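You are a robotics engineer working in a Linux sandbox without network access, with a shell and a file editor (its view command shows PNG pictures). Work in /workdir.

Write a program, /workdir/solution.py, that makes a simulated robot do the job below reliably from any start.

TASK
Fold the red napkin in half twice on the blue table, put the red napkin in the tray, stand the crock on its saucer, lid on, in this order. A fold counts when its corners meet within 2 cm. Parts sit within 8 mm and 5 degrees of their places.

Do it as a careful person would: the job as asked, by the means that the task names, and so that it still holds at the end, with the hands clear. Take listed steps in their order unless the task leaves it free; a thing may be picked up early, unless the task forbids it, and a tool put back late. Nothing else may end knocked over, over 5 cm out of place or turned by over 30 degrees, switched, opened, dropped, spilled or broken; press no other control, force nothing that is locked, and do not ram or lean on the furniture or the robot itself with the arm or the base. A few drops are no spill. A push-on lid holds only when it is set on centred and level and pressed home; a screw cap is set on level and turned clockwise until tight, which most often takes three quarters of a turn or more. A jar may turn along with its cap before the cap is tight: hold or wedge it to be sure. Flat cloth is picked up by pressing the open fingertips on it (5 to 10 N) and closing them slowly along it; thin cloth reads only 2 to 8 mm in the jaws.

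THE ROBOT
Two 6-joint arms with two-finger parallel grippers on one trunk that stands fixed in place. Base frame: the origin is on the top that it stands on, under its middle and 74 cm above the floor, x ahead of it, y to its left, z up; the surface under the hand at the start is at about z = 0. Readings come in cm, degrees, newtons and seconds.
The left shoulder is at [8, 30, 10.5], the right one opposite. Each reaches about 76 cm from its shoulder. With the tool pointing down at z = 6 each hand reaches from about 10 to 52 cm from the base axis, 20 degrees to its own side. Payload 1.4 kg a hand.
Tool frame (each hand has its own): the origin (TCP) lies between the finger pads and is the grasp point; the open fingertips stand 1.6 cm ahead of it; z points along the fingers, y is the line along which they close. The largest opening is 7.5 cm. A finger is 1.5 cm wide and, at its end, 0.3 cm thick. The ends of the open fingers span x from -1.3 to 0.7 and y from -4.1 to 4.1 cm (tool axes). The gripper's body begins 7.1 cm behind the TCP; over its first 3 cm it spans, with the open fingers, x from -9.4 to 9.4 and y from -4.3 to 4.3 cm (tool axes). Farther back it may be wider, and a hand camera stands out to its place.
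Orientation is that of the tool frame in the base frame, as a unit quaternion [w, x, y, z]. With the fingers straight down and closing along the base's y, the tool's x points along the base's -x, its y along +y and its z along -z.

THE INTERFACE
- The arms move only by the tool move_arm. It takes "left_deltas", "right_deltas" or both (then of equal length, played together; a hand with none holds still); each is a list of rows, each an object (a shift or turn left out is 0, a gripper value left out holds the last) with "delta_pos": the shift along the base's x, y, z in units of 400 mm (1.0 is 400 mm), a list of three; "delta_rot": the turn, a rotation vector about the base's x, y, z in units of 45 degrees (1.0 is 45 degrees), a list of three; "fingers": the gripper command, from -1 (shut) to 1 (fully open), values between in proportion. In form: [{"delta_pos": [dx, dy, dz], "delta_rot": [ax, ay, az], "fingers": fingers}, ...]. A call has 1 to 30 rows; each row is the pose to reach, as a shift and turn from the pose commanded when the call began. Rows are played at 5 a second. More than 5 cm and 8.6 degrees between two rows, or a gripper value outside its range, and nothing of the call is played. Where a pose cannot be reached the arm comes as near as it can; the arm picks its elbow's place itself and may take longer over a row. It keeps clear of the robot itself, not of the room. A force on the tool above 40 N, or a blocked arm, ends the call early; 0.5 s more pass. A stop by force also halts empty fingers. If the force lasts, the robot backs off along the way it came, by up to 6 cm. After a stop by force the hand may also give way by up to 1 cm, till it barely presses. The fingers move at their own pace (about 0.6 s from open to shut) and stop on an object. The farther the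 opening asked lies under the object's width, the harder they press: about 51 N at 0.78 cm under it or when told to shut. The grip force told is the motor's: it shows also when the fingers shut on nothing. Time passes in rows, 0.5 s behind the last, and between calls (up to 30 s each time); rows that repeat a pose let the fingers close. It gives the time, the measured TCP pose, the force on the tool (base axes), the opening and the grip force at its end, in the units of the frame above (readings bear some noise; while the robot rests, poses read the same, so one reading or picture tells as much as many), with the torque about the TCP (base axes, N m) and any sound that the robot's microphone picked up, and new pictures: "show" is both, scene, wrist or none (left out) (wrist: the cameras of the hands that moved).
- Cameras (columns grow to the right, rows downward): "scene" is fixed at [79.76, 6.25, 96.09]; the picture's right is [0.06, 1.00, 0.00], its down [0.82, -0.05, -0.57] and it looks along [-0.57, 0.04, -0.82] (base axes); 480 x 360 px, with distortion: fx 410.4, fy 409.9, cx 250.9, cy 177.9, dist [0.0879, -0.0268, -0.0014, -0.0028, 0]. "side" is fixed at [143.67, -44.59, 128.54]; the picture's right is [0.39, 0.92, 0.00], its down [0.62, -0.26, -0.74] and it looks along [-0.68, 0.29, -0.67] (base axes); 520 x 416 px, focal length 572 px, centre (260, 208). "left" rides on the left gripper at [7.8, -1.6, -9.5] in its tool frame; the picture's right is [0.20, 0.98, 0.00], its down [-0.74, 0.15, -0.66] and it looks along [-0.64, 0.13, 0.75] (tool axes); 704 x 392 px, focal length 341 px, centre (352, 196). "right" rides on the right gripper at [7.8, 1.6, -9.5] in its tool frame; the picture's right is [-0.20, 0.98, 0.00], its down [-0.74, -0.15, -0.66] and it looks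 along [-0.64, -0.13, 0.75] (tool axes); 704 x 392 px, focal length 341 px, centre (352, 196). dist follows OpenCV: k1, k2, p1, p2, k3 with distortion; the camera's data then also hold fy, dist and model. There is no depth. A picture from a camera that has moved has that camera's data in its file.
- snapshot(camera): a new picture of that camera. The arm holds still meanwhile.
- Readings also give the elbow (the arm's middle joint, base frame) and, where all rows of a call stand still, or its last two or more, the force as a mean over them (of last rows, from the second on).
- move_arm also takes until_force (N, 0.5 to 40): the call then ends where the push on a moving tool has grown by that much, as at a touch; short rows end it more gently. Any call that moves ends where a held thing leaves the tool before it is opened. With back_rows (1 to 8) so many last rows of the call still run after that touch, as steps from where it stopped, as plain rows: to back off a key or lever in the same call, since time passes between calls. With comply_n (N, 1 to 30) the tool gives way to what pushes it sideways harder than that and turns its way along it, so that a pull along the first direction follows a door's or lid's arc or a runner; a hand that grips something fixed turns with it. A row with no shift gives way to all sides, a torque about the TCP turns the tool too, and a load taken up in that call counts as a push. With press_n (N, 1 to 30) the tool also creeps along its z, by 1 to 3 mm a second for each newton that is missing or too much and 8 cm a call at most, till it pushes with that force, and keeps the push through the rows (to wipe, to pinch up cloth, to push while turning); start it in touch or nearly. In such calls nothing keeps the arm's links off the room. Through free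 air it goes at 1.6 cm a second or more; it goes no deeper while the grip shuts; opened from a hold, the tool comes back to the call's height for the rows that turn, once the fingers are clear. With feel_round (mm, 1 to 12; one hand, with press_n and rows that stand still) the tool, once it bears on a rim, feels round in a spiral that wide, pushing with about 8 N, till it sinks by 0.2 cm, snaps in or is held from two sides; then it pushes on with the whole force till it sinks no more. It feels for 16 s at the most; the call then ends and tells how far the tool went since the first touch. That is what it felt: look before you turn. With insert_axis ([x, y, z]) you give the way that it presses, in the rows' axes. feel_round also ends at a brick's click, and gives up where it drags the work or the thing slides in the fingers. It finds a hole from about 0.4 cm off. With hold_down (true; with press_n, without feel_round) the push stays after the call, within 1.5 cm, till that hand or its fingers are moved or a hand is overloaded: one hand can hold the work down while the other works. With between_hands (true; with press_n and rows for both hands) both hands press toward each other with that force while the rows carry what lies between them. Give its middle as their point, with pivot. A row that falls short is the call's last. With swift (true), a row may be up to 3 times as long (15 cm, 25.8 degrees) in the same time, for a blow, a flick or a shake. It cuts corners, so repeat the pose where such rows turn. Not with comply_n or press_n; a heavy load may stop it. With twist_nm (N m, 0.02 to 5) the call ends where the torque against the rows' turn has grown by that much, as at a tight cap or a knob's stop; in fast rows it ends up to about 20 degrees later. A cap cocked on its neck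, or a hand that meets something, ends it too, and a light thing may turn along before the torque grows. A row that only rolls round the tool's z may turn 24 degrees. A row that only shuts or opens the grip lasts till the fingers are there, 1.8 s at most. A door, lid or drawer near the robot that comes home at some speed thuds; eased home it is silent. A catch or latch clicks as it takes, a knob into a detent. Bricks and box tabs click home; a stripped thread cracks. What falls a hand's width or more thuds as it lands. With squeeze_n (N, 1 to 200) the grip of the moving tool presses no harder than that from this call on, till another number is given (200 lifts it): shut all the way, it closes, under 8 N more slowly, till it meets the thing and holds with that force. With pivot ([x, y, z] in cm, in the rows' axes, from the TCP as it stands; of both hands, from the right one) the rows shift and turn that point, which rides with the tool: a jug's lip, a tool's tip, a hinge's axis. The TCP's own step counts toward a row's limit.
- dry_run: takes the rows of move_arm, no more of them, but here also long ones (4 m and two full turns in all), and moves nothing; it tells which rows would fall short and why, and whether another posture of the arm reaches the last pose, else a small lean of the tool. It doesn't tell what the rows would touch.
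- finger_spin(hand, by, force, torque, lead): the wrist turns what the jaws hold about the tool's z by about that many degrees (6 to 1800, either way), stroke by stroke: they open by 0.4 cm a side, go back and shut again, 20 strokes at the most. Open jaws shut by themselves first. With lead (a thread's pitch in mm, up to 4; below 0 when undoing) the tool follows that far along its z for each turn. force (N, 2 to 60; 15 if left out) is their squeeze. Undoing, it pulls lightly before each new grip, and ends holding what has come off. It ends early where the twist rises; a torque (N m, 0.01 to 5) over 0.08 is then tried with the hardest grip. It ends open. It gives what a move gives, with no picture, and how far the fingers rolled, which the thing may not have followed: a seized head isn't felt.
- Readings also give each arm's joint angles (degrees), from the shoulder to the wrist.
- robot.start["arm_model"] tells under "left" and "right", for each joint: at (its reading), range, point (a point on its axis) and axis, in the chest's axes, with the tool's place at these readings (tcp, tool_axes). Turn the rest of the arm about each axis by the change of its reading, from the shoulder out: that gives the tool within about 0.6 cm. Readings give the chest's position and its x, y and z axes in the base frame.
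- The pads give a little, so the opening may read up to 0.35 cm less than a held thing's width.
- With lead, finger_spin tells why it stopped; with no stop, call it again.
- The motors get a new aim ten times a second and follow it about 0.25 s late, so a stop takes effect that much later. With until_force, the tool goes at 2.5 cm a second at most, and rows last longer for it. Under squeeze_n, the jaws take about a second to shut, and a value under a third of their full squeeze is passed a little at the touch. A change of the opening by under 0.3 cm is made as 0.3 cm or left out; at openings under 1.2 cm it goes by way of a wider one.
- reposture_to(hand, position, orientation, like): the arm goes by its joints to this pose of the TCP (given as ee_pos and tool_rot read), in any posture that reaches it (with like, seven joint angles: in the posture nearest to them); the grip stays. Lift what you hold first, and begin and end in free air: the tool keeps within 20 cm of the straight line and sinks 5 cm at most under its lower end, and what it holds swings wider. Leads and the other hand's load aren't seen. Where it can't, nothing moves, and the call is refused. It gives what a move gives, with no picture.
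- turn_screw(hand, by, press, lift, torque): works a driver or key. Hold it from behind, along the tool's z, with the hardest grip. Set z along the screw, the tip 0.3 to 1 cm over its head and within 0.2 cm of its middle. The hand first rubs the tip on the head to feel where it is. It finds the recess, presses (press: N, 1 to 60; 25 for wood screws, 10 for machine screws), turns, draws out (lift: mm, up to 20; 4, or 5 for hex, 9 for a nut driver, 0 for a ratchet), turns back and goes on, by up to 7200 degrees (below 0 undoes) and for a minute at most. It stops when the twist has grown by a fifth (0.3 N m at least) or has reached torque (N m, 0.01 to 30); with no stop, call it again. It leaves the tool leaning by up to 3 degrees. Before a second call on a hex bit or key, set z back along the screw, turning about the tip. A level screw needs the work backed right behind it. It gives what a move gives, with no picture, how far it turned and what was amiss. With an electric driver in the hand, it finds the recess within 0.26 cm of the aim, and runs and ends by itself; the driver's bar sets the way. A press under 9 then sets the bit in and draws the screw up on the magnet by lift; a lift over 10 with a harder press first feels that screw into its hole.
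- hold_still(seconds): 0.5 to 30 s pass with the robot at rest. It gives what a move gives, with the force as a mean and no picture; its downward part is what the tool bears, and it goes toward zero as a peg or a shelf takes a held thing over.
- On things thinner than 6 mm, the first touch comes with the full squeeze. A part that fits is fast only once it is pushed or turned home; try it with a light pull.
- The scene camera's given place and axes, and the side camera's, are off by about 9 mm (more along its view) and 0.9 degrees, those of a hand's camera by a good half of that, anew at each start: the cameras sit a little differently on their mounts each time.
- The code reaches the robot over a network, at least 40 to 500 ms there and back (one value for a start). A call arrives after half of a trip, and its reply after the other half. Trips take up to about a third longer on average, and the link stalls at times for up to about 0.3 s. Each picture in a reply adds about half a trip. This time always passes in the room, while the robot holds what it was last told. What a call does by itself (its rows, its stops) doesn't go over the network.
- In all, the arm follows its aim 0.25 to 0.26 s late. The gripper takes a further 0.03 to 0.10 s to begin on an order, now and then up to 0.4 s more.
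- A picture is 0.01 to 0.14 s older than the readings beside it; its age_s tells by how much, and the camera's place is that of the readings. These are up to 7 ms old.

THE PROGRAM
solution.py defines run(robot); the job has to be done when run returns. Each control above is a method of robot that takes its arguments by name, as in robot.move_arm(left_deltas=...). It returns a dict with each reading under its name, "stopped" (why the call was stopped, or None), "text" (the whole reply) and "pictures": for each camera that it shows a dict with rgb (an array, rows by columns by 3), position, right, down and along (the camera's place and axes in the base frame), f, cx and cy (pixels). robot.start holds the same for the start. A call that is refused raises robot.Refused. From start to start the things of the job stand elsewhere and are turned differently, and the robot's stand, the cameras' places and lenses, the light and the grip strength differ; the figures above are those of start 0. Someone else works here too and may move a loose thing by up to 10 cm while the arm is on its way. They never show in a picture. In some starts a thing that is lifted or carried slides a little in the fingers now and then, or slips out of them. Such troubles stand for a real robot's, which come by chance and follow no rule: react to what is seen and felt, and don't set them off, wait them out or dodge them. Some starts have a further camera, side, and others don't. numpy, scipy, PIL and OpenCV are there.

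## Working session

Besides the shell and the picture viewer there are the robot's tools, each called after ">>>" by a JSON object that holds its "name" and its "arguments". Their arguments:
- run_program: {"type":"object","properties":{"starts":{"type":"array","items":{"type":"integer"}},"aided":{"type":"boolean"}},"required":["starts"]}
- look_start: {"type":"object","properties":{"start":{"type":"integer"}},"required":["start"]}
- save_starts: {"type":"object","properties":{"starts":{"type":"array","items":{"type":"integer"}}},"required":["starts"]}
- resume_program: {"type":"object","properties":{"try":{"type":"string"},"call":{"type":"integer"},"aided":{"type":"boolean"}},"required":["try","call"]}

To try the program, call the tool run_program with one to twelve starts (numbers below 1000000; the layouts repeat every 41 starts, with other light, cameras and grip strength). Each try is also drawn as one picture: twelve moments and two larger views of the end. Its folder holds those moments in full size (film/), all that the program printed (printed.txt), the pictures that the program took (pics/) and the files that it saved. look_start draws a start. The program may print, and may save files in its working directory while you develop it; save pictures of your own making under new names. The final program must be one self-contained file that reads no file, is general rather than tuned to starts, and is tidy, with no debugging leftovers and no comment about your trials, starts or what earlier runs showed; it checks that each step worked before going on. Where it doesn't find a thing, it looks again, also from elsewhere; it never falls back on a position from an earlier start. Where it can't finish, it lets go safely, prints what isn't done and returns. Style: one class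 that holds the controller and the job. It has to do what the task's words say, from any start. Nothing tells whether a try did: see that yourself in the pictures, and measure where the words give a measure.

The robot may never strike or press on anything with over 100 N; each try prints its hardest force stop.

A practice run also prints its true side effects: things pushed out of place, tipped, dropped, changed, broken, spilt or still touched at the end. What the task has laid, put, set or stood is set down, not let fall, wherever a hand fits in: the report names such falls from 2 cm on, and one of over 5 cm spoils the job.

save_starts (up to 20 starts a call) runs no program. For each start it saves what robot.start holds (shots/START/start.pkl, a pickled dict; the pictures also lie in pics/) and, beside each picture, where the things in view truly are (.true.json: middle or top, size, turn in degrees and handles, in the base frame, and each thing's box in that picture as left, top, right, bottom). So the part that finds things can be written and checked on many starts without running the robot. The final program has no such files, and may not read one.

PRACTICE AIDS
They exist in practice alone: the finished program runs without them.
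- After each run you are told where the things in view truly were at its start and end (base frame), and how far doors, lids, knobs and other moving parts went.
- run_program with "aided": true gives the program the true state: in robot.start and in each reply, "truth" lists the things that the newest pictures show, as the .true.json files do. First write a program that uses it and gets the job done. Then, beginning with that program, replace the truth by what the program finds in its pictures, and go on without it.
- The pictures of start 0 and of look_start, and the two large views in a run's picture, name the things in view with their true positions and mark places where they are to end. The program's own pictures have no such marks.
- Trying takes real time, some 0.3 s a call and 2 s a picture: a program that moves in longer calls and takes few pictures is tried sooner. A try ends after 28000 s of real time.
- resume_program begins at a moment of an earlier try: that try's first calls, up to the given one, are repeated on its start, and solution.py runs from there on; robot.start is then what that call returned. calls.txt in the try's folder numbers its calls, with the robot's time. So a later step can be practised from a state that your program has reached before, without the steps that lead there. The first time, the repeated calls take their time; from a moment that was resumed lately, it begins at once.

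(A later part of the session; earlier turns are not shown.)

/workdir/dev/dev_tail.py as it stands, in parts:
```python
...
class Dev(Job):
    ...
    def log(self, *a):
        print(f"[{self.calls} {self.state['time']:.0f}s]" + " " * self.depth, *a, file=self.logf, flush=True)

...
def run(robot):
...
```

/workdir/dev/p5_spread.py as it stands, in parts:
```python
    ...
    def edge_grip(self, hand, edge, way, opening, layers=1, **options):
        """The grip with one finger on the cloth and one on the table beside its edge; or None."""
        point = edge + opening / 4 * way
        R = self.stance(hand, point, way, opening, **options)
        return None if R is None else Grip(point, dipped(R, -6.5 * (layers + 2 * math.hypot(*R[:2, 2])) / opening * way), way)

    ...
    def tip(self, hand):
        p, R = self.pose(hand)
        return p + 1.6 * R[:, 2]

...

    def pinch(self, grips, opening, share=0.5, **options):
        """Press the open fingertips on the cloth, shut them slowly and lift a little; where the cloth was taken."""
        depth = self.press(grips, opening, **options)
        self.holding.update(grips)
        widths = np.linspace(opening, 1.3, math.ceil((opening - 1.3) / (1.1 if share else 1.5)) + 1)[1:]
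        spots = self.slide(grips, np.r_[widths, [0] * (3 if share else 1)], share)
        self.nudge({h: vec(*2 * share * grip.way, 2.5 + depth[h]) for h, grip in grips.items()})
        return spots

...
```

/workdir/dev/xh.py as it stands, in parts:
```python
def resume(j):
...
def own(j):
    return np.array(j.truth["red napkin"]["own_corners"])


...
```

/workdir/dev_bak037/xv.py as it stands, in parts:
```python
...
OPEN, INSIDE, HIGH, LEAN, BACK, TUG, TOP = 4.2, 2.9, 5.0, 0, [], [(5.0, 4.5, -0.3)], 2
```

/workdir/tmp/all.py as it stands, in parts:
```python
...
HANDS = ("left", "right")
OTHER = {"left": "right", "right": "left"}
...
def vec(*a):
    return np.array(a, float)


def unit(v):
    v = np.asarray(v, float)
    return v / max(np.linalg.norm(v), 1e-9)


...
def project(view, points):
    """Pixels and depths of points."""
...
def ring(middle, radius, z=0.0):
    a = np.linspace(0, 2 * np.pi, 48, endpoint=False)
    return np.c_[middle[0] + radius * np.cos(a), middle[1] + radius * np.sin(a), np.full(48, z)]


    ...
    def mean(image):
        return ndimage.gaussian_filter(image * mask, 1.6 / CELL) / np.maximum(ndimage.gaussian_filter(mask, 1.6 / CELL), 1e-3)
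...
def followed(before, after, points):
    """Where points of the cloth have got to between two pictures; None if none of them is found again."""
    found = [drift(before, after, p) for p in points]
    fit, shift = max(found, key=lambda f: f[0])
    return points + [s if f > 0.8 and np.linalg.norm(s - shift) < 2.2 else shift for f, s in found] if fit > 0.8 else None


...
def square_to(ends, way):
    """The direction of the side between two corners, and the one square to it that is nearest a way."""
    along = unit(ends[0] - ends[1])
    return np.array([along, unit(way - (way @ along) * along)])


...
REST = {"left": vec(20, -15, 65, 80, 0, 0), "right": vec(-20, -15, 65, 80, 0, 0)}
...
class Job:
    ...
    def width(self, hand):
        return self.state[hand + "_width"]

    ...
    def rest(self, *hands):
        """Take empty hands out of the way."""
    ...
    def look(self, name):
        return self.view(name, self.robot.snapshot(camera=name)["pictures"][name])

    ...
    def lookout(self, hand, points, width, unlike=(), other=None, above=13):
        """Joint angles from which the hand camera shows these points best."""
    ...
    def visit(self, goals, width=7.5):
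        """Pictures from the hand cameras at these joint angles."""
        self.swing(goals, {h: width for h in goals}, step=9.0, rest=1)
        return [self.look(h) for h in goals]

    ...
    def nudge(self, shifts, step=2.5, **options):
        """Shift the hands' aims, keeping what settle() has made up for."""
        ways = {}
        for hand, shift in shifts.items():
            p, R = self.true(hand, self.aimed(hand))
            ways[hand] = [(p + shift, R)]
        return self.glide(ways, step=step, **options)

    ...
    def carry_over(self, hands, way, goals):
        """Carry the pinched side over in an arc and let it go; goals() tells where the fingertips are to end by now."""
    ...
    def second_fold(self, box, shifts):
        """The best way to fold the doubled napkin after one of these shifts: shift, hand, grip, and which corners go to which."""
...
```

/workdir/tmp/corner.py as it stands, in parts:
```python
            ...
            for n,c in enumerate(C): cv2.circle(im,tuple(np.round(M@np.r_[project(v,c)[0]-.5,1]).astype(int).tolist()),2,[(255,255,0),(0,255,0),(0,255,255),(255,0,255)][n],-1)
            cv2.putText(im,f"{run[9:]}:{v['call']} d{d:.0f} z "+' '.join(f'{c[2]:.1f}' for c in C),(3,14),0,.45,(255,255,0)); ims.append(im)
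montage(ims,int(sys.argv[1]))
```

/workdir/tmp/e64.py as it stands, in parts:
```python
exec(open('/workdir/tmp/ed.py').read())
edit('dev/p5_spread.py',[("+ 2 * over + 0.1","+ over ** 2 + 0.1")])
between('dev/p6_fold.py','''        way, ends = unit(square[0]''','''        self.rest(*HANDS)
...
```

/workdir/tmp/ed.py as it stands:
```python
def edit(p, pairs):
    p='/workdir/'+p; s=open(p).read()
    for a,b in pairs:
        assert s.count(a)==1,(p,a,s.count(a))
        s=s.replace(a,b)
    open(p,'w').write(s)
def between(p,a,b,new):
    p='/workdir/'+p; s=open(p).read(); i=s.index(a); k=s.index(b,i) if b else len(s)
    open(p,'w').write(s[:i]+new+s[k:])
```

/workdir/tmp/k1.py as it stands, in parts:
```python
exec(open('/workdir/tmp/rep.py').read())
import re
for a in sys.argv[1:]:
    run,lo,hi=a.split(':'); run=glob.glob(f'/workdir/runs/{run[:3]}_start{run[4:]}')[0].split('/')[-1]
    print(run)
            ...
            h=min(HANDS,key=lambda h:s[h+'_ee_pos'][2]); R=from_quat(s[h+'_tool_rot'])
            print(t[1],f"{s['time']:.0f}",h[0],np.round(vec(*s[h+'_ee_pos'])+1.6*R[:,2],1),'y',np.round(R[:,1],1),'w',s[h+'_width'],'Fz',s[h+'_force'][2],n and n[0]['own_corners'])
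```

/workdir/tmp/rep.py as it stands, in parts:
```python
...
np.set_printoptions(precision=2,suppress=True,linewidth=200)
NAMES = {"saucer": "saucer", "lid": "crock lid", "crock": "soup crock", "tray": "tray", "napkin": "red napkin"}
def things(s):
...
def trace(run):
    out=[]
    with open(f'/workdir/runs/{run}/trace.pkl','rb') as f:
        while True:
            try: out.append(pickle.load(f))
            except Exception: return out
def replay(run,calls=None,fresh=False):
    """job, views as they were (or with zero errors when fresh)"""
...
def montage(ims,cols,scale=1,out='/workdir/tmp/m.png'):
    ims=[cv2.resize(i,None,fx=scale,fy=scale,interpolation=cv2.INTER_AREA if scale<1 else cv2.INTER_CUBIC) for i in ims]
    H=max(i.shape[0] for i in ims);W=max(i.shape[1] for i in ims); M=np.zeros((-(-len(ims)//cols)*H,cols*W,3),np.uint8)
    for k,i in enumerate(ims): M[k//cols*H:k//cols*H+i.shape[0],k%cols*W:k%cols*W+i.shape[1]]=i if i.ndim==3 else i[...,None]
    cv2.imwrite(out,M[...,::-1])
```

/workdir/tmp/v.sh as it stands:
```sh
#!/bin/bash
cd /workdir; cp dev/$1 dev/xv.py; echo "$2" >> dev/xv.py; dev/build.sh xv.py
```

```bash
cd /workdir; for r in 014 015 016 017 018 023 025 026; do echo "== $r"; grep -H -A6 "op [5-7]\.[05] " runs/${r}_*/log.txt | grep -i "pinch \|fold2\|second\|quarter\|P " | sed 's/runs\/[0-9]*_start//; s/\/log.txt[:-]/ /; s/  */ /g' | cut -c1-140 | head -9; done
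```

```text
== 014
0 [166 300s] pinch left [40.8, 12.8] at [40.65 12.87 0.03] op 5.5 y [1.0, 0.1, 0.0] z [0.0, 0.0, -1.0] w 0.0 corner 2 at 4.7
0 [169 305s] nap held [[32.4, 12.1, 0.3], [25.6, -8.5, 2.7], [44.8, 11.6, 0.8], [29.7, 26.2, 2.1]] 0.54 4.8 sides 21.8 21.0 | 27.9 14.5 diag
0 [221 406s] pinch left [35.5, 15.1] at [35.56 14.86 0.1 ] op 5.5 y [1.0, 0.2, 0.0] z [0.0, 0.0, -1.0] w 0.0 corner 3 at 6.0
0 [224 411s] nap held [[26.4, 13.5, 0.1], [27.0, -7.5, 3.1], [41.0, 15.7, 0.4], [31.4, 19.6, 2.1]] 0.49 5.1 sides 21.2 10.5 | 27.2 8.1 diag 
1 [94 181s] pinch right [36.5, -28.3] at [ 36.27 -28.23 -0.02] op 5.5 y [1.0, 0.2, 0.0] z [0.0, 0.0, -1.0] w 0.2 corner 0 at 2.2
1 [99 193s] nap held [[21.0, -40.8, 3.5], [46.3, -42.6, 1.0], [44.9, -11.9, 0.2], [19.6, -14.9, 1.1]] 0.83 3.5 sides 25.5 25.5 | 30.7 26.0 d
1 [111 203s] map area 858 box [[44.8, -11.8], [17.6, -12.6], [17.6, -43.8], [46.0, -42.5]] sides [27.19 31.25 28.42 30.74] blunt [0.38 0.16 
1 [111 203s] nap [[21.1, -41.2, 2.6], [45.6, -42.1, 1.0], [44.7, -11.5, 0.2], [19.4, -14.3, 1.1]] 0.85 2.6 sides 24.6 25.5 | 30.6 27.0 diag 
11 [93 166s] pinch left [44.2, -8.8] at [44.32 -9.42 0.35] op 5.5 y [-1.0, 0.3, 0.0] z [-0.1, -0.2, -1.0] w 0.0 corner 0 at 6.6
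== 015
216 [320 480s] pinch left [40.1, -0.2] at [39.78 0.08 0.34] op 5.5 y [0.0, 1.0, 0.0] z [0.2, -0.0, -1.0] w 0.2 corner 1 at 14.6
216 [322 482s] nap carry {l:[40.1, -0.1, 19.3]} w [0.2] [[39.2, -9.0, 0.1], [37.9, 6.1, 0.1], [46.7, 1.4, 6.0], [43.1, -3.0, 3.2]] 0.16 20.8
216 [324 484s] nap carry {l:[38.6, -14.2, 19.0]} w [0.2] [[39.1, -15.1, 0.1], [31.3, -3.8, 0.1], [46.2, -14.1, 5.8], [42.2, -17.5, 2.9]] 0.1
216 [326 487s] nap carry {l:[38.4, 6.0, 0.9]} w [0.2] [[38.6, -13.6, 0.3], [31.1, -0.1, 0.1], [45.8, -5.6, 0.3], [38.7, -9.5, 2.3]] 0.23 4.1
216 [326 487s] nap held [[38.6, -13.6, 0.3], [31.1, -0.1, 0.1], [45.8, -5.6, 0.3], [38.7, -9.5, 2.3]] 0.23 4.1 sides 15.4 8.3 | 15.7 4.6 dia
216 [334 495s] map area 221 box [[48.0, -1.2], [37.5, 10.2], [27.7, -4.1], [39.2, -13.4]] sides [15.51 17.3 14.84 15.13] blunt [2.99 3.43 1.
== 016
0 [138 230s] pinch right [38.2, -2.3] at [38.27 -2.17 0.19] op 6.5 y [-1.0, -0.1, 0.0] z [0.0, 0.0, -1.0] w 0.2 corner 0 at 10.5
0 [138 230s] pinch left [35.2, 25.4] at [35.16 25.44 -0.01] op 6.5 y [1.0, 0.1, 0.0] z [0.0, 0.0, -1.0] w 0.17 corner 3 at 11.1
0 [140 232s] nap carry {l:[34.7, 25.3, 18.2] r:[38.5, -2.1, 17.7]} w [0.17, 0.2] lean [8, 16] [[40.5, -4.1, 6.3], [40.1, -4.5, 4.0], [34.4, 
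0 [142 235s] nap carry {l:[52.6, 24.3, 17.8] r:[52.4, -3.4, 17.7]} w [0.17, 0.2] lean [19, 33] [[54.8, -5.5, 6.2], [54.5, -6.2, 4.6], [52.6,
0 [144 238s] nap carry {l:[33.5, 24.3, 1.3] r:[33.6, -3.5, 1.1]} w [0.17, 0.2] lean [15, 15] [[44.4, -6.0, 0.1], [47.6, -6.6, 0.1], [48.8, 2
0 [144 238s] nap held [[44.4, -6.0, 0.1], [47.6, -6.6, 0.1], [48.8, 24.5, 0.3], [43.7, 23.2, 0.1]] 0.51 2.8 sides 3.3 5.3 | 31.1 29.2 diag 3
0 [156 258s] map area 534 box [[48.9, 25.0], [31.4, 26.1], [31.1, -5.6], [47.6, -6.2]] sides [17.51 31.72 16.49 31.21] blunt [0.46 0.72 0.18
0 [163 278s] pinch left [40.1, 24.1] at [40.07 23.86 -0.05] op 6.0 y [0.0, 1.0, -0.0] z [-0.0, -0.0, -1.0] w 0.35 corner 3 at 4.3
0 [166 280s] map area 473 box [[48.4, 27.6], [31.1, 27.6], [31.1, -3.9], [47.5, -4.4]] sides [17.32 31.56 16.44 32. ] blunt [3.92 4.05 0.57 
== 017
492 [78 119s] pinch left [45.5, 10.7] at [45.34 10.62 0.03] op 5.0 y [1.0, -0.1, -0.0] z [-0.0, 0.0, -1.0] w 0.16 corner 2 at 1.9
492 [83 132s] nap held [[47.2, -2.5, 0.8], [24.1, -1.4, 2.4], [24.4, 25.9, 3.6], [47.9, 28.3, 0.1]] 0.8 3.6 sides 23.2 23.9 | 27.3 30.8 diag
492 [89 138s] map area 809 box [[47.8, 28.1], [21.2, 28.1], [20.5, -2.6], [47.1, -2.6]] sides [26.56 30.76 26.56 30.76] blunt [0.47 0.13 2.4
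492 [89 138s] nap [[47.2, -2.5, 0.8], [24.1, -1.4, 2.4], [26.6, 27.7, 1.0], [47.9, 28.3, 0.1]] 0.8 3.5 sides 23.2 21.3 | 29.2 30.8 diag 36.6
492 [188 294s] pinch left [45.9, 23.7] at [45.89 23.78 -0.05] op 6.0 y [-0.1, 1.0, -0.0] z [0.0, -0.0, -1.0] w 0.3 corner 2 at 5.8
492 [231 356s] pinch left [39.6, 8.8] at [40.24 8.52 0.07] op 6.0 y [-0.8, 0.5, -0.1] z [0.1, -0.0, -1.0] w 0.19 corner 2 at 16.4
492 [232 361s] nap held [[44.3, 34.9, 1.0], [44.0, 34.7, 0.7], [43.0, 36.4, 1.6], [44.4, 35.2, 1.7]] 0.25 4.0 sides 0.5 1.8 | 2.2 0.8 diag 2
492 [238 367s] map area 250 box [[46.7, 51.3], [31.2, 52.1], [28.9, 36.7], [44.7, 34.6]] sides [15.52 15.62 15.9 16.77] blunt [1.21 0.84 0.2
492 [238 367s] nap [[44.3, 34.9, 1.0], [44.0, 34.7, 0.7], [43.1, 36.4, 1.6], [44.4, 35.2, 1.7]] 0.25 3.7 sides 0.5 1.8 | 2.1 0.8 diag 2.0 1.
== 018
202 [43 63s] pinch left [33.1, 34.9] at [30.86 35.55 0.11] op 5.0 y [-1.0, 0.3, 0.0] z [-0.0, 0.0, -1.0] w 0.18 corner 0 at 0.8
202 [49 76s] map area 330 box [[31.6, 53.3], [19.9, 50.1], [29.0, 14.8], [40.8, 17.6]] sides [12.17 36.46 12.06 36.8 ] blunt [0.14 4.16 1.21
202 [49 76s] nap [[25.6, 53.4, 9.8], [27.9, 31.0, 0.1], [30.3, 14.9, 0.3], [28.6, 30.6, 0.4]] 0.33 9.8 sides 24.5 15.8 | 16.3 24.8 diag 39.9
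202 [55 88s] pinch right [30.4, 16.5] at [30.46 18.48 0.06] op 4.0 y [0.1, -1.0, -0.0] z [0.1, 0.0, -1.0] w 0.18 corner 2 at 2.0
202 [115 183s] pinch left [33.2, 45.5] at [32.44 43.91 0.46] op 5.0 y [-0.4, -0.9, 0.1] z [0.4, -0.2, -0.9] w 0.18 corner 0 at 5.7
202 [121 200s] nap held [[21.9, 46.6, 1.0], [32.4, 37.7, 0.1], [19.7, 17.6, 6.1], [24.2, 38.5, 0.1]] 0.32 6.1 sides 13.8 22.2 | 24.5 8.5 dia
202 [127 207s] map area 289 box [[23.8, 52.6], [15.6, 51.6], [15.6, 25.8], [47.2, 11.8]] sides [ 8.27 25.77 34.5 46.99] blunt [ 3.04 1.39 0.
202 [127 207s] nap [[23.0, 47.5, 0.2], [32.5, 37.7, 0.1], [19.7, 17.5, 6.0], [24.3, 38.3, 0.1]] 0.33 6.0 sides 13.6 22.1 | 24.6 9.3 diag 30.
202 [133 216s] pinch left [31.3, 37.6] at [29.37 37.9 0. ] op 4.0 y [-1.0, 0.1, 0.0] z [-0.0, 0.0, -1.0] w 0.18 corner 1 at 0.2
== 023
1038 [125 200s] pinch right [39.0, 1.0] at [39.19 0.75 0.33] op 6.0 y [-1.0, 0.0, -0.0] z [0.0, 0.3, -1.0] w 1.01 corner 0 at 12.6
1038 [125 200s] pinch left [39.6, 27.4] at [39.8 27.82 0.11] op 6.0 y [1.0, -0.0, 0.0] z [-0.0, -0.3, -1.0] w 0.2 corner 2 at 11.8
1038 [128 200s] P pinched (25.4, 39.8) 0-1 [25.2 -2.7] z 0.6 1.7 at [26.3 1.3] 3-2 [23.5 -1.4] z 0.1 0.1 at [28.1 30.8] top 3.3
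1038 [131 208s] P held (2.6, 32.1) 0-1 [-0.2 -2.4] z 1.0 0.1 at [44.2 3.6] 3-2 [ 0.2 -1.3] z 0.2 0.1 at [44. 33.3] top 3.9
1038 [131 208s] nap held [[44.0, 1.2, 1.0], [44.2, 3.6, 0.1], [44.0, 33.3, 0.1], [44.2, 32.0, 0.2]] 0.46 3.9 sides 2.6 1.3 | 29.7 30.8 diag 
1038 [148 236s] pinch left [37.1, 31.6] at [37.35 28.71 0.02] op 6.0 y [-0.1, 1.0, -0.0] z [0.0, -0.0, -1.0] w 0.28 corner 2 at 5.3
1038 [150 236s] P pinched (2.5, 29.4) 0-1 [-0.1 -2.4] z 0.9 0.1 at [44.2 4.6] 3-2 [ 1.6 -0.3] z 2.0 1.9 at [41.3 31.4] top 3.1
1038 [150 236s] nap held [[44.1, 2.2, 0.9], [44.2, 4.6, 0.1], [41.3, 31.4, 1.9], [42.9, 31.1, 2.0]] 0.45 3.1 sides 2.5 1.6 | 27.0 28.9 diag 
1038 [162 251s] map area 468 box [[43.9, 32.6], [28.8, 31.9], [30.5, 2.1], [46.6, 2.1]] sides [15.13 29.85 16.05 30.57] blunt [0.57 0.41 0.4
== 025
1314 [126 182s] pinch left [43.5, 25.4] at [41.56 26.33 0.19] op 5.0 y [-0.9, 0.4, 0.0] z [-0.0, 0.0, -1.0] w 0.2 corner 1 at 2.5
1314 [132 194s] map area 219 box [[44.4, 28.9], [25.5, 41.2], [21.1, 32.5], [30.6, 18.1]] sides [22.56 9.73 17.25 17.55] blunt [6.25 1.2 1.1
1314 [132 194s] nap [[26.5, 24.2, 0.1], [31.5, 19.2, 1.3], [33.7, 20.5, 0.1], [35.5, 24.4, 0.9]] 0.15 12.6 sides 7.2 4.4 | 2.8 9.0 diag 8.1 
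1314 [139 204s] pinch right [30.3, 19.7] at [32.47 20.25 0.8 ] op 4.0 y [-0.9, -0.5, -0.0] z [-0.3, 0.5, -0.8] w 0.2 corner 1 at 0.9
1314 [206 300s] pinch left [26.3, 17.2] at [23.98 16.63 0.3 ] op 5.0 y [1.0, 0.2, -0.0] z [-0.0, -0.0, -1.0] w 0.2 corner 3 at 5.0
1314 [211 312s] nap held [[14.8, 28.2, 2.5], [25.4, 22.9, 1.6], [22.1, -0.7, 0.1], [23.6, 23.4, 0.0]] 0.22 5.2 sides 11.9 24.1 | 23.9 10.3 d
1357 [109 158s] pinch right [42.9, -4.2] at [40.9 -2.6 0.19] op 5.0 y [-0.7, 0.7, 0.0] z [-0.0, 0.0, -1.0] w 0.17 corner 0 at 0.4
1357 [114 171s] nap held [[21.3, -3.0, 2.1], [49.2, -6.5, 0.4], [50.3, 23.7, 0.1], [21.6, 23.4, 1.9]] 0.95 3.3 sides 28.2 28.8 | 30.2 26.4 d
1357 [124 182s] map area 984 box [[50.3, 24.5], [19.3, 26.0], [17.6, -5.2], [49.5, -7.0]] sides [31.05 31.33 31.89 31.54] blunt [0.75 1.91 0
== 026
1804 [174 244s] pinch left [30.4, 26.4] at [30.76 23.44 0.13] op 6.0 y [-0.1, 1.0, -0.0] z [0.0, -0.0, -1.0] w 0.31 corner 2 at 6.4
1804 [176 244s] P pinched (2.0, 30.0) 0-1 [-1.7 -0.3] z 1.2 0.1 at [44. -1.1] 3-2 [ 1.4 -1. ] z 2.9 2.1 at [35.1 27.5] top 3.1
1804 [181 250s] P held (2.1, 9.7) [0. 0. 1.2] [1.6 0.7 0.1] [-2.9 7.7 5.1] [-2.3 6.4 6.2] top 6.2
1804 [181 250s] nap held [[42.4, -1.8, 1.2], [44.0, -1.1, 0.1], [39.5, 5.9, 5.1], [40.1, 4.6, 6.2]] 0.27 6.2 sides 2.1 1.8 | 9.7 8.4 diag 9.
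1804 [185 254s] P released (1.7, 2.2) [0. 0. 0.8] [1.5 0.9 0.1] [1.4 1.7 0.4] [1.3 1. 0.2] top 2.3
1804 [215 293s] pinch left [33.3, 9.4] at [33.86 7.12 0.23] op 5.0 y [-0.2, 1.0, -0.1] z [0.0, -0.1, -1.0] w 0.18 corner 2 at 14.0
1804 [217 293s] P pinched (2.0, 3.7) [0. 0. 0.8] [1.5 1. 0.1] [1.8 3.1 0.1] [1.3 1.2 0.2] top 4.0
1804 [219 299s] P held (4.0, 5.3) [0. 0. 1.6] [2. 0.3 0.7] [3.3 4.1 0.7] [1.1 0.7 0.8] top 4.7
1804 [219 299s] nap held [[42.8, 33.7, 1.6], [44.8, 34.0, 0.7], [46.1, 37.8, 0.7], [43.9, 34.4, 0.8]] 0.26 4.7 sides 2.2 4.1 | 4.0 1.5 diag 
```

```bash
cd /workdir; cat > tmp/k2.py <<'E'
# k2.py RUN:lo:hi ... : crops of the pictures round the napkin, by call
exec(open('/workdir/tmp/rep.py').read())
ims=[]; cols=int(sys.argv[1]); px=int(sys.argv[2])
for a in sys.argv[3:]:
    run,lo,hi,*cams=a.split(':'); run=glob.glob(f'/workdir/runs/{run[:3]}_start{run[4:]}')[0].split('/')[-1]
    j,V=replay(run,set(range(int(lo),int(hi)+1)))
    for v in V:
        if cams and v['name'][0] not in cams[0]: continue
        t=v['truth']['red napkin']; C=np.array(t['own_corners']); c=vec(*t['centre'][:2],1)
        P=np.vstack([C,ring(c,13,0)]); uv,_=project(v,P); lo_=uv.min(0); hi_=uv.max(0); m=(lo_+hi_)/2; s=max(hi_-lo_)/2+3
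        M=np.array([[px/(2*s),0,px/2-m[0]*px/(2*s)],[0,px/(2*s),px/2-m[1]*px/(2*s)]])
        im=cv2.warpAffine(v['rgb'],M,(px,px),flags=cv2.INTER_CUBIC)
        for i,p in enumerate(uv[:4]): q=tuple((M@np.r_[p,1]).astype(int).tolist()); cv2.circle(im,q,3,(0,255,0),-1)
        cv2.putText(im,f"{run[9:]}:{v['call']}",(2,12),0,.42,(255,255,0),1); ims.append(im)
montage(ims,cols)
E
rm -f tmp/m.png; timeout 200 python3 tmp/k2.py 5 280 061_1878:276:305 061_1906:316:339
```

```text
(no output)
```

View /workdir/tmp/m.png

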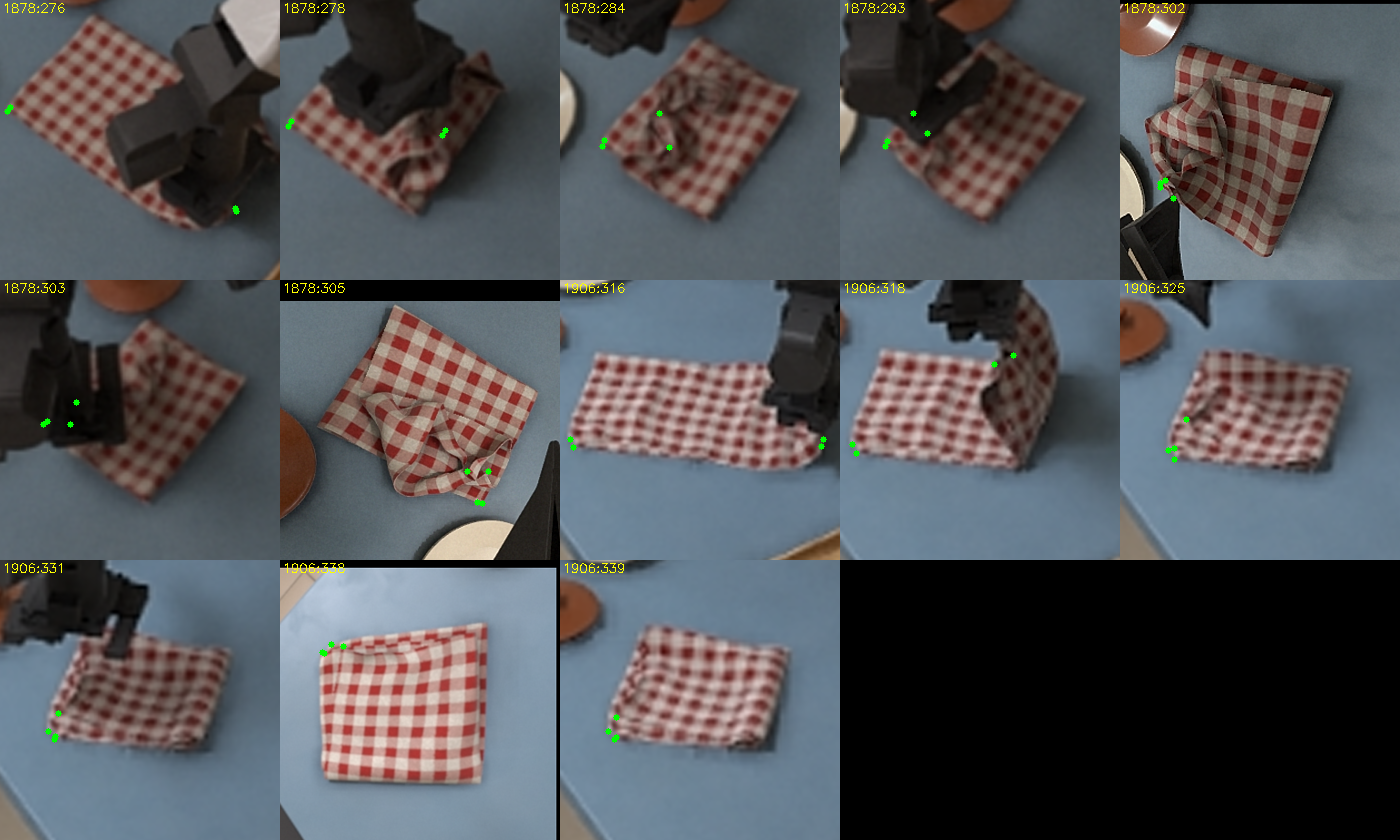

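```bash
cd /workdir; grep -l "squeeze" dev/*.py dev_bak*/*.py tmp/*.py 2>/dev/null; grep -h "squeeze" dev/x*.py dev_bak0*/p*.py | sort -u | cut -c1-200 | head; grep -h "press_n" dev/x*.py dev_bak0*/p*.py | sort -u | cut -c1-200 | head -5; cat > tmp/k3.py <<'E'
exec(open('/workdir/tmp/rep.py').read())
for run,lo,hi in (('061_start1878',272,281),('061_start1915',236,246),('061_start1912',549,560)):
    for t in trace(run):
        if t[0]=='move' and lo<=t[1]<=hi:
            s=t[3]; h=min(HANDS,key=lambda h:s[h+'_ee_pos'][2]); print(run,t[1],s[h+'_width'],s[h+'_gripper_force'],s[h+'_force'])
E
python3 tmp/k3.py
```

```text
061_start1878 272 5.99 0.0 [-1.3, 0.5, 5.7]
061_start1878 273 5.99 0.0 [0.8, 0.2, 8.6]
061_start1878 274 0.34 10.0 [-3.1, 4.4, 8.9]
061_start1878 275 0.31 8.0 [0.1, 1.4, -5.6]
061_start1878 277 0.31 7.6 [-5.5, 6.6, -2.5]
061_start1878 279 0.31 7.3 [-8.6, 11.7, -3.4]
061_start1878 280 0.31 7.7 [-7.8, 10.2, -3.0]
061_start1878 281 3.0 0.0 [-4.0, 6.4, -2.0]
061_start1915 236 5.99 0.0 [-3.6, -5.3, -1.2]
061_start1915 237 5.99 0.0 [4.0, 5.7, 10.3]
061_start1915 238 0.32 53.9 [-1.4, 2.3, 6.9]
061_start1915 239 0.32 53.8 [-0.6, 0.8, -4.2]
061_start1915 241 0.3 53.7 [6.1, 4.7, 0.8]
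061_start1915 243 0.3 54.3 [-1.1, 2.1, 2.2]
061_start1915 244 0.3 53.8 [0.5, 1.2, 2.8]
061_start1915 245 0.3 53.9 [0.6, 1.1, 2.3]
061_start1915 246 3.0 0.1 [-1.5, 0.2, 0.9]
061_start1912 549 6.01 0.1 [4.5, 6.8, 4.0]
061_start1912 550 6.01 0.1 [-10.5, -11.1, -3.0]
061_start1912 551 6.01 0.0 [5.6, 7.3, 9.8]
061_start1912 552 0.82 35.2 [1.7, 5.5, 8.4]
061_start1912 553 0.76 32.2 [4.8, 5.5, -1.0]
061_start1912 555 0.76 32.4 [6.1, 5.2, 1.2]
061_start1912 557 0.76 32.3 [-0.2, 1.5, 2.7]
061_start1912 558 0.76 32.4 [-2.5, 1.4, 2.2]
061_start1912 559 0.76 32.8 [-2.3, 1.5, 0.2]
061_start1912 560 2.97 0.1 [-2.2, 0.5, -0.2]
```

```bash
cd /workdir; cat > tmp/k3.py <<'E'
exec(open('/workdir/tmp/rep.py').read())
for run in sorted(glob.glob('/workdir/runs/06[01]*')):
    run=run.split('/')[-1]; out={h:[] for h in HANDS}
    for t in trace(run):
        if t[0]=='move':
            s=t[3]
            for h in HANDS:
                if s[h+'_width']<1.0 and s[h+'_gripper_force']>2: out[h].append((s[h+'_width'],s[h+'_gripper_force']))
    txt=''
    for h in HANDS:
        a=np.array(out[h]); txt+=' | '
        for lo,hi in ((-1,.03),(.03,.2),(.2,.3),(.3,.5),(.5,1)):
            m=(a[:,0]>lo)&(a[:,0]<=hi)
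            txt+=f" {np.percentile(a[m,1],10):.0f}-{np.percentile(a[m,1],90):.0f}" if m.any() else ' -'
    print(run,txt)
E
timeout 300 python3 tmp/k3.py
```

```text
060_start1846  |  40-41 53-53 - - - |  36-41 53-53 9-9 14-15 -
060_start1849  |  40-45 58-58 58-58 58-58 - |  43-45 58-58 8-10 - -
060_start1851  |  38-40 51-51 - 5-5 - |  39-40 51-51 - 6-6 -
060_start1852  |  41-46 59-59 13-14 6-8 - |  39-46 58-59 7-8 8-9 -
060_start1855  |  36-39 49-50 15-50 5-5 - |  33-39 45-50 7-50 6-11 -
060_start1861  |  37-41 53-53 5-19 - - |  38-41 52-53 - 8-8 31-32
060_start1862  |  36-40 51-51 50-51 - 25-25 |  34-40 5-51 - - 51-51
060_start1868  |  39-41 6-55 6-12 - - |  40-43 55-55 6-10 - -
060_start1871  |  41-44 56-57 57-57 6-6 - |  39-44 57-57 - - 36-37
060_start1874  |  39-42 54-54 10-54 6-6 - |  39-42 4-54 12-54 - -
060_start1878  |  37-37 - - - - |  37-38 - - - -
060_start1882  |  42-46 9-59 6-7 - 21-21 |  45-46 59-60 12-13 - -
061_start1878  |  34-39 50-50 6-50 7-18 - |  33-39 50-50 7-8 12-12 50-50
061_start1887  |  37-41 53-53 - - - |  37-41 20-53 5-6 9-9 10-10
061_start1892  |  39-40 7-51 6-16 - - |  39-40 7-51 9-10 - -
061_start1893  |  41-46 10-59 7-11 - - |  40-46 58-59 7-7 - -
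061_start1898  |  39-43 9-56 8-10 6-10 21-21 |  38-43 56-56 56-56 - -
061_start1903  |  36-40 5-51 6-7 - 16-16 |  36-40 51-51 7-51 6-9 46-51
061_start1904  |  41-46 59-59 7-9 - - |  40-46 58-60 8-59 7-7 -
061_start1905  |  40-46 58-59 11-59 - 12-12 |  45-46 59-59 - 7-7 -
061_start1906  |  39-44 57-57 5-9 10-10 - |  41-44 5-57 7-7 - -
061_start1912  |  38-44 57-57 8-57 6-9 - |  39-44 9-57 8-9 - 32-34
061_start1915  |  38-42 48-54 6-54 6-7 54-54 |  41-42 54-54 25-54 54-54 -
061_start1918  |  42-46 8-60 60-60 - 27-27 |  42-46 60-60 7-9 7-11 40-40
```

```bash
cd /workdir; cat tmp/mkres.py | head -30; grep -v "nap \|  !" runs/052_start1804/log.txt | cut -c1-170 | sed -n 1,60p | grep -n "P \|fold_again\|map area"; python3 - <<'E'
import sys; sys.argv=['x']
exec(open('/workdir/tmp/rep.py').read())
for run,lo,hi in (('052_start1804',62,65),('053_start1804',66,69),('054_start1804',66,69)):
    for t in trace(run):
        if t[0]=='move' and lo<=t[1]<=hi:
            s=t[3]; h=min(HANDS,key=lambda h:s[h+'_ee_pos'][2]); print(run,t[1],s[h+'_width'],s[h+'_gripper_force'])
E
head -3 runs/052_start1804/calls.txt | cut -c1-150; wc -l runs/052_start1804/calls.txt
```

```text
"""mkres.py run:call ... -> dev/res.py with what the program knew at those moments"""
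import sys,re,base64,zlib
exec(open('/workdir/tmp/rep.py').read())
out={}
for k,arg in enumerate(sys.argv[1:]):
    run,call=arg.split(':'); call=int(call); T=trace(run)
    v=[t for t in T if t[0]=='view' and t[1]<=call][-1]; m=[t for t in T if t[0]=='move' and t[1]<=call][-1]
    zone=[t for t in T if t[0]=='zone' and t[1]<=call][-1][2]
    L=lambda d:{k:(x.tolist() if hasattr(x,'tolist') else x) for k,x in d.items()}
    top=(zone.pop('inside')>-1).astype(np.uint8)
    st=v[4] if v[1]>m[1] else m[3]
    out[(round(st['time'],1),round(st['left_ee_pos'][0]))]=dict(k=k,name=arg,errors=L(v[5]),places=L(v[6]),aim=L(m[2]),zone=L(zone),top=base64.b64encode(zlib.compress(top.tobytes())).decode())
open('/workdir/dev/res.py','w').write('\nRESUME = '+repr(out)+'\n')
2:[10 174s] map area 978 box [[54.1, 26.6], [22.4, 27.9], [21.7, -3.5], [52.7, -4.6]] sides [31.68 31.43 30.96 31.14] blunt [0.64 0.37 0.56 0.52] ragged 0.36
12:[43 230s]  map area 482 box [[40.8, 27.9], [24.5, 27.9], [26.9, -4.1], [42.2, -1.5]] sides [16.33 32.03 15.52 29.42] blunt [0.63 1.03 0.69 0.06] ragged 0.82
14:[56 247s]  map area 486 box [[40.1, 27.9], [24.0, 27.9], [26.9, -3.9], [42.6, -1.7]] sides [16.1  31.92 15.9  29.71] blunt [0.63 1.15 0.48 0.55] ragged 0.84
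16:[57 247s] P doubled (1.3, 29.1) [40.5 27.1  0.2] [39.6 27.1  1.1] [42.2 -1.5  0.8] [42.7 -1.8  0.1] top 1.9
17:[57 247s] > fold_again [[40.1, 27.9], [24.0, 27.9], [26.9, -3.9], [42.6, -1.7]] [0.9, -0.3, -0.3, 0.9]
22:[87 290s]  map area 267 box [[41.6, 12.7], [24.8, 10.3], [26.6, -5.2], [43.2, -3.8]] sides [16.91 15.64 16.57 16.59] blunt [0.38 0.39 0.42 1.14] ragged 0.55
23:[87 290s] < fold_again ([[43.2, -3.8], [26.6, -5.2], [24.8, 10.3], [41.6, 12.7]] [0.9, 0.9])
24:[88 290s] P quartered (0.9, 2.3) [42.4 -3.8  0.1] BCD uv [0.1 0.7 0.7] [ 1.9 -0.5  0.1] [ 1.8 -0.7  0.4] top 2.2
26:[98 302s] P pinched (2.0, 3.2) [39.5 -2.6  1.2] BCD uv [1.9 0.2 1.8] [ 1.4 -1.3  1.2] [ 2.3 -2.   2.1] top 4.6
27:[100 305s] P hung (2.9, 3.0) [39.8 10.6 18.5] BCD uv [ 1.8  1.5 20.1] [ 1.8 -0.4 19.9] [ 2.6 -0.9 19.5] top 21.0
28:[102 310s] P held (2.2, 2.9) [44.4 51.1  2.1] BCD uv [0.1 1.9 4.2] [-0.2 -0.2  3.8] [ 1.3 -0.4  3. ] top 6.2
30:[110 320s] map area 231 box [[44.7, 56.3], [31.0, 55.9], [27.8, 39.8], [43.8, 39.1]] sides [13.66 16.36 16.02 17.22] blunt [0.94 1.73 0.37 0.29] ragged 2.14
31:[111 320s] P tray (3.0, 4.9) [44.2 51.5  1.1] BCD uv [2.2 1.8 0.9] [ 1.9 -0.4  1.6] [4.8 0.2 1.9] top 5.7
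33:[122 337s] map area 244 box [[44.7, 56.0], [31.9, 56.0], [27.3, 39.6], [43.6, 38.6]] sides [12.86 17.09 16.34 17.44] blunt [1.26 0.17 0.55 0.3 ] ragged 1.15
34:[123 337s] P smoothed (3.5, 5.1) [44.3 51.1  1.1] BCD uv [2.4 2.  0.9] [ 1.8 -0.5  1.6] [5.1 0.3 0.7] top 5.7
052_start1804 62 6.03 0.2
052_start1804 63 0.34 13.5
052_start1804 64 0.29 11.2
052_start1804 65 0.29 10.6
053_start1804 66 5.98 0.1
053_start1804 67 0.47 13.3
053_start1804 68 0.47 12.4
053_start1804 69 0.47 12.3
054_start1804 66 5.95 0.1
054_start1804 67 0.29 13.1
054_start1804 68 0.26 12.5
054_start1804 69 0.26 12.2
1 1.3 s move_arm
2 3.5 s move_arm
3 3.6 s snapshot
237 runs/052_start1804/calls.txt
```

```bash
cd /workdir; grep "fold_again" runs/054_start1804/log.txt | head -1; sed -n 173,177p runs/054_start1804/calls.txt; python3 tmp/mkres.py 054_start1804:61
python3 - <<'E'
exec(open('/workdir/tmp/ed.py').read())
edit('dev/p5_spread.py',[
('''    def pinch(self, grips, opening, share=0.5, **options):''','''    def pinch(self, grips, opening, share=0.5, squeeze=None, **options):'''),
('''        spots = self.slide(grips, np.r_[widths, [0] * (3 if share else 1)], share)
''','''        spots = self.slide(grips, widths if squeeze else np.r_[widths, [0] * (3 if share else 1)], share)
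        if squeeze:
            self.hold({h: 0 for h in grips}, 3, squeeze_n=squeeze)
''')])
E
cat > dev/x37.py <<'E'


def experiment(j):
    try:
        trial(j)
    finally:
        print("".join(l[:170].rstrip() + "\n" for l in open("log.txt") if " P " in l or "pinch" in l or "!" in l and "joint 6" not in l))


def trial(j):
    resume(j)
    j.rest(*HANDS)
    before = j.look("scene")
    box = np.array(BOX)
    _, hand, grip, ks = j.second_fold(box, [(np.zeros(2), 0)])
    start, *ends = box[list(ks)].reshape(2, 2, 2)
    C = own(j)
    near = lambda p: sorted(np.argsort(np.linalg.norm(C[:, :2] - p, axis=1))[:2], key=lambda i: C[i, 2])
    ids = near(ends[0][0]) + near(start[0])[::-1]
    way = square_to(start, grip.way)[1]
    F = np.array([-way, unit(ends[0][1] - ends[0][0])])

    def note(tag):
        C = own(j)[ids]
        j.log("P", tag, "w", j.width(hand), "F", j.state[hand + "_gripper_force"], "tip-corner", np.round(np.linalg.norm(C[2:] - j.tip(hand), axis=1), 1),
              *[np.round(np.r_[F @ (c - C[0])[:2], c[2] - C[0, 2]], 1) for c in C[1:]], "top", j.truth["red napkin"]["top_z"])

    def goals():
        note("carry")
        found = followed(before, j.look("scene"), ends[0])
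        ends.extend([] if found is None else [found])
        return {hand: ends[-1][0] + inset @ square_to(ends[-1], way)}
    slide, hold = j.slide, j.hold
    j.slide = lambda *a, **kw: (slide(*a, **kw), note("slid"))[0]
    grip = j.edge_grip(hand, start.mean(0) + ASIDE * unit(start[0] - start[1]) + (INNER - 0.75 * OPEN) * way, way, OPEN, 2, other=REST[OTHER[hand]], askew=10)
    spot = j.pinch({hand: grip}, OPEN, within=0.15, squeeze=SQ)[hand][:2]
    j.slide = slide
    note("pinched")
    if j.width(hand) < 0.1:
        return
    way = square_to(start + ends[0], grip.way)[1]
    inset = square_to(start, way) @ (spot - start[0]) * (1, -1) + (0.4, 0.15)
    j.carry_over([hand], way, goals)
    note("released")
    j.visit({hand: j.lookout(hand, ring(ends[0].mean(0) - 8 * way, 11, 1), 0.0)}, 0.0)
BOX = [[40.8, 29.6], [24.9, 27.6], [29.6, -3.1], [45.5, -0.6]]
E
```

```text
[61 241s] > fold_again [[40.9, 29.9], [25.3, 28.3], [29.5, -3.5], [45.2, -0.6]] [0.9, -0.3, -0.3, 0.9]
173 241.2 s move_arm
174 241.3 s snapshot
175 241.5 s snapshot
176 243.8 s move_arm
177 245.9 s move_arm
```

```bash
cd /workdir; sed -i 's/^BOX = .*/BOX = [[40.9, 29.9], [25.3, 28.3], [29.5, -3.5], [45.2, -0.6]]/' dev/x37.py; tmp/v.sh x37.py 'SQ, OPEN, INNER, ASIDE = 10, 6.0, 4.5, 0'
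```

```text
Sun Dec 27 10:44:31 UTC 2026
import ok
```

>>> {"name": "resume_program", "arguments": {"try": "054_start1804", "call": 175, "aided": true}}

```text
start 1804: the program ran to its end; ended at 271 s after 23 calls; force stops 0; side effects: none; picture: runs/062_start1804/film.png
truly, at the start (base frame, cm): red napkin middle [37.9, 9.1, 2.0], its own corners [[44.2, 6.7, 0.1], [40.2, 15.4, 0.1], [29.0, 13.9, 0.2], [40.5, 4.3, 2.8]], 18% lying open; blue table top [19.5, 10.0, 0.0], turned 90.0 degrees; tray tray top [38.0, 45.0, 0.6], turned 90.0 degrees; saucer middle [38.6, -16.1, 0.8], turned 8.0 degrees; soup crock middle [27.6, -35.5, 3.3], turned 54.0 degrees; crock lid middle [14.9, -9.9, 2.0], turned -35.0 degrees; tray middle [38.0, 45.0, 1.1], turned 90.0 degrees
truly, at the end (base frame, cm): red napkin middle [36.8, 5.6, 0.4], its own corners [[44.2, -0.9, 1.2], [45.6, -0.4, 0.1], [45.3, 0.3, 0.5], [45.2, -0.4, 0.2]], 27% lying open; blue table top [19.5, 10.0, 0.0], turned 90.0 degrees; tray tray top [38.0, 45.0, 0.6], turned 90.0 degrees; saucer middle [38.6, -16.1, 0.8], turned 8.0 degrees; soup crock middle [27.6, -35.5, 3.3], turned 54.0 degrees; crock lid middle [14.9, -9.9, 2.0], turned -35.0 degrees
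[10 254s] P slid w 1.12 F 0.0 tip-corner [7.1 7.4] [0.  1.4 0.9] [29.8  0.4  1.4] [30.5  0.2  1. ] top 1.7
[12 258s] pinch left [33.3, 27.6] at [33.88 24.53  0.13] op 6.0 y [-0.1, 1.0, -0.0] z [0.0, -0.0, -1.0] w 0.49 corner 2 at 6.6
[12 258s] P pinched w 0.49 F 11.0 tip-corner [6.8 6.6] [-0.1  1.4  0.9] [29.   1.3  2.9] [29.5  1.6  2.5] top 3.4
[12 258s] P carry w 0.49 F 11.0 tip-corner [6.8 6.6] [-0.1  1.4  0.9] [29.   1.3  2.9] [29.5  1.6  2.5] top 3.4
[14 260s] P carry w 0.49 F 10.9 tip-corner [6.7 6.7] [-0.1  1.4  0.9] [17.3  1.4 11.8] [17.7  1.3 11. ] top 11.9
[21 268s] P released w 0.0 F 0.0 tip-corner [13.2 13. ] [-0.4  1.5  1.1] [0.  0.4 0.1] [0.7 0.2 0.4] top 2.6
```

```bash
cd /workdir; tmp/v.sh x37.py 'SQ, OPEN, INNER, ASIDE = None, 6.0, 4.5, 0'
```

```text
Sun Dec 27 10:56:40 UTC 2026
import ok
```

>>> {"name": "resume_program", "arguments": {"try": "054_start1804", "call": 175, "aided": true}}

```text
start 1804: the program ran to its end; ended at 267 s after 22 calls; force stops 0; side effects: none; picture: runs/063_start1804/film.png
truly, at the start (base frame, cm): red napkin middle [37.9, 9.1, 2.0], its own corners [[44.2, 6.7, 0.1], [40.2, 15.4, 0.1], [29.0, 13.9, 0.2], [40.5, 4.3, 2.8]], 18% lying open; blue table top [19.5, 10.0, 0.0], turned 90.0 degrees; tray tray top [38.0, 45.0, 0.6], turned 90.0 degrees; saucer middle [38.6, -16.1, 0.8], turned 8.0 degrees; soup crock middle [27.6, -35.5, 3.3], turned 54.0 degrees; crock lid middle [14.9, -9.9, 2.0], turned -35.0 degrees; tray middle [38.0, 45.0, 1.1], turned 90.0 degrees
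truly, at the end (base frame, cm): red napkin middle [36.8, 5.7, 0.4], its own corners [[44.1, -0.7, 1.2], [45.5, -0.4, 0.1], [45.3, 0.7, 0.6], [45.2, 0.0, 0.2]], 27% lying open; blue table top [19.5, 10.0, 0.0], turned 90.0 degrees; tray tray top [38.0, 45.0, 0.6], turned 90.0 degrees; saucer middle [38.6, -16.1, 0.8], turned 8.0 degrees; soup crock middle [27.6, -35.5, 3.3], turned 54.0 degrees; crock lid middle [14.9, -9.9, 2.0], turned -35.0 degrees
[10 254s] P slid w 0.34 F 50.8 tip-corner [7. 7.] [0.  1.4 0.9] [29.7  0.8  1.4] [30.3  0.9  0.3] top 1.8
[11 255s] pinch left [33.3, 27.6] at [33.72 24.59  0.12] op 6.0 y [-0.1, 1.0, -0.0] z [0.0, -0.0, -1.0] w 0.34 corner 2 at 6.5
[11 255s] P pinched w 0.34 F 50.8 tip-corner [6.8 6.5] [0.  1.4 0.9] [28.5  1.5  3. ] [29.2  2.1  2.4] top 3.2
[11 255s] P carry w 0.34 F 50.8 tip-corner [6.8 6.5] [0.  1.4 0.9] [28.5  1.5  3. ] [29.2  2.1  2.4] top 3.2
[13 258s] P carry w 0.34 F 51.0 tip-corner [6.7 6.6] [-0.1  1.4  0.9] [16.9  1.5 11.7] [17.6  1.7 10.8] top 11.8
[20 265s] P released w 0.0 F 36.8 tip-corner [13.2 12.9] [-0.2  1.4  1.1] [0.4 0.2 0.1] [ 1.1 -0.   0.5] top 2.4
```

```bash
cd /workdir; cat > dev/x38.py <<'E'


def experiment(j):
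    try:
        resume(j)
        for v in TESTS:
            trial(j, *v)
    finally:
        print("".join(l[:170].rstrip() + "\n" for l in open("log.txt") if " P " in l or "!" in l and "joint 6" not in l))


def trial(j, hand, end, SQ, OPEN, INNER, ASIDE=0, share=0.5, firmer=0.0):
    j.rest(OTHER[hand])
    box = np.array(BOX)
    start, other = box[[0, 1, 3, 2] if end == 0 else [3, 2, 0, 1]].reshape(2, 2, 2)
    way = square_to(start, other[0] - start[0])[1]
    C0 = own(j)
    ids = sorted(np.argsort(np.linalg.norm(C0[:, :2] - start[0], axis=1))[:2], key=lambda i: C0[i, 2])
    F = np.array([way, unit(start[1] - start[0])])

    def note(tag):
        C = own(j)[ids]
        j.log("P", tag, "w", j.width(hand), "F", j.state[hand + "_gripper_force"], "tip-corner", np.round(np.linalg.norm(C - j.tip(hand), axis=1), 1),
              *[np.round(np.r_[F @ (c - c0)[:2], c[2]], 1) for c, c0 in zip(C, C0[ids])], "top", j.truth["red napkin"]["top_z"])
    slide, hold = j.slide, j.hold
    j.slide = lambda *a, **kw: (slide(*a, **kw), note("slid"))[0]
    grip = j.edge_grip(hand, start.mean(0) + ASIDE * unit(start[0] - start[1]) + (INNER - 0.75 * OPEN) * way, way, OPEN, 2, other=REST[OTHER[hand]], askew=10)
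    j.log("P test", hand, end, SQ, OPEN, INNER, ASIDE, share, firmer)
    j.pinch({hand: grip}, OPEN, share, within=0.15, squeeze=SQ, firmer=firmer)
    j.slide = slide
    note("pinched")
    j.nudge({hand: vec(*3 * way, 3)})
    note("raised")
    if (hand, end, SQ, OPEN, INNER) != tuple(TESTS[-1][:5]):
        j.nudge({hand: vec(*-6 * way, -4)})
        j.hold({hand: 3.0}, squeeze_n=200)
        j.nudge({hand: vec(*-2 * way, 6)})
        j.holding.clear()
        note("released")
BOX = [[40.9, 29.9], [25.3, 28.3], [29.5, -3.5], [45.2, -0.6]]
E
tmp/v.sh x38.py 'TESTS = [("left", 1, None, 6.0, 4.5), ("left", 0, 10, 4.6, 3.0)]'
```

```text
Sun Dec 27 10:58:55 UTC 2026
import ok
```

>>> {"name": "resume_program", "arguments": {"try": "054_start1804", "call": 175, "aided": true}}

```text
start 1804: the program ran to its end; ended at 271 s after 22 calls; force stops 0; side effects: tray napkin is still touched; picture: runs/064_start1804/film.png
truly, at the start (base frame, cm): red napkin middle [37.9, 9.1, 2.0], its own corners [[44.2, 6.7, 0.1], [40.2, 15.4, 0.1], [29.0, 13.9, 0.2], [40.5, 4.3, 2.8]], 18% lying open; blue table top [19.5, 10.0, 0.0], turned 90.0 degrees; tray tray top [38.0, 45.0, 0.6], turned 90.0 degrees; saucer middle [38.6, -16.1, 0.8], turned 8.0 degrees; soup crock middle [27.6, -35.5, 3.3], turned 54.0 degrees; crock lid middle [14.9, -9.9, 2.0], turned -35.0 degrees; tray middle [38.0, 45.0, 1.1], turned 90.0 degrees
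truly, at the end (base frame, cm): red napkin middle [35.2, 12.8, 0.5], its own corners [[42.7, -0.7, 1.6], [44.3, -1.4, 0.1], [40.5, 29.3, 0.2], [40.5, 24.5, 4.9]], 49% lying open; blue table top [19.5, 10.0, 0.0], turned 90.0 degrees; tray tray top [38.0, 45.0, 0.6], turned 90.0 degrees; saucer middle [38.6, -16.1, 0.8], turned 8.0 degrees; soup crock middle [27.6, -35.5, 3.3], turned 54.0 degrees; crock lid middle [14.9, -9.9, 2.0], turned -35.0 degrees; tray middle [38.0, 45.0, 1.1], turned 90.0 degrees
[1 244s] P test left 1 None 6.0 4.5 0 0.5 0.0
[7 254s] P slid w 0.23 F 15.5 tip-corner [6.5 5.5] [-1.3  3.   0.1] [1.1 1.8 1.5] top 2.7
[8 255s] P pinched w 0.23 F 14.8 tip-corner [6.1 5.6] [0.5 4.7 0.1] [3.3 2.1 2.5] top 3.6
[9 256s] P raised w 0.23 F 14.9 tip-corner [5.6 5.5] [3.9 6.  1.2] [6.2 2.  5.9] top 7.0
[12 259s] P released w 3.04 F 0.2 tip-corner [9.1 6.8] [-1.3  1.8  0.1] [-0.2  1.9  1.7] top 2.3
[12 259s] P test left 0 10 4.6 3.0 0 0.5 0.0
[19 267s] P slid w 1.35 F 3.3 tip-corner [7.8 7.3] [-0.5  0.   0.1] [-0.5  0.   1.1] top 1.9
[21 270s] P pinched w 0.18 F 11.2 tip-corner [8.5 7.2] [-0.4  0.3  0.2] [0.8 0.5 2.7] top 2.7
[22 271s] P raised w 0.18 F 11.6 tip-corner [10.7  7.3] [-0.4  0.2  0.2] [3.8 0.2 4.9] top 5.4
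```

```bash
cd /workdir; tmp/v.sh x38.py 'TESTS = [("left", 1, 10, 6.0, 4.5), ("left", 0, 10, 5.2, 3.6)]'
```

```text
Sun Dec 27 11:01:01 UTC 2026
import ok
```

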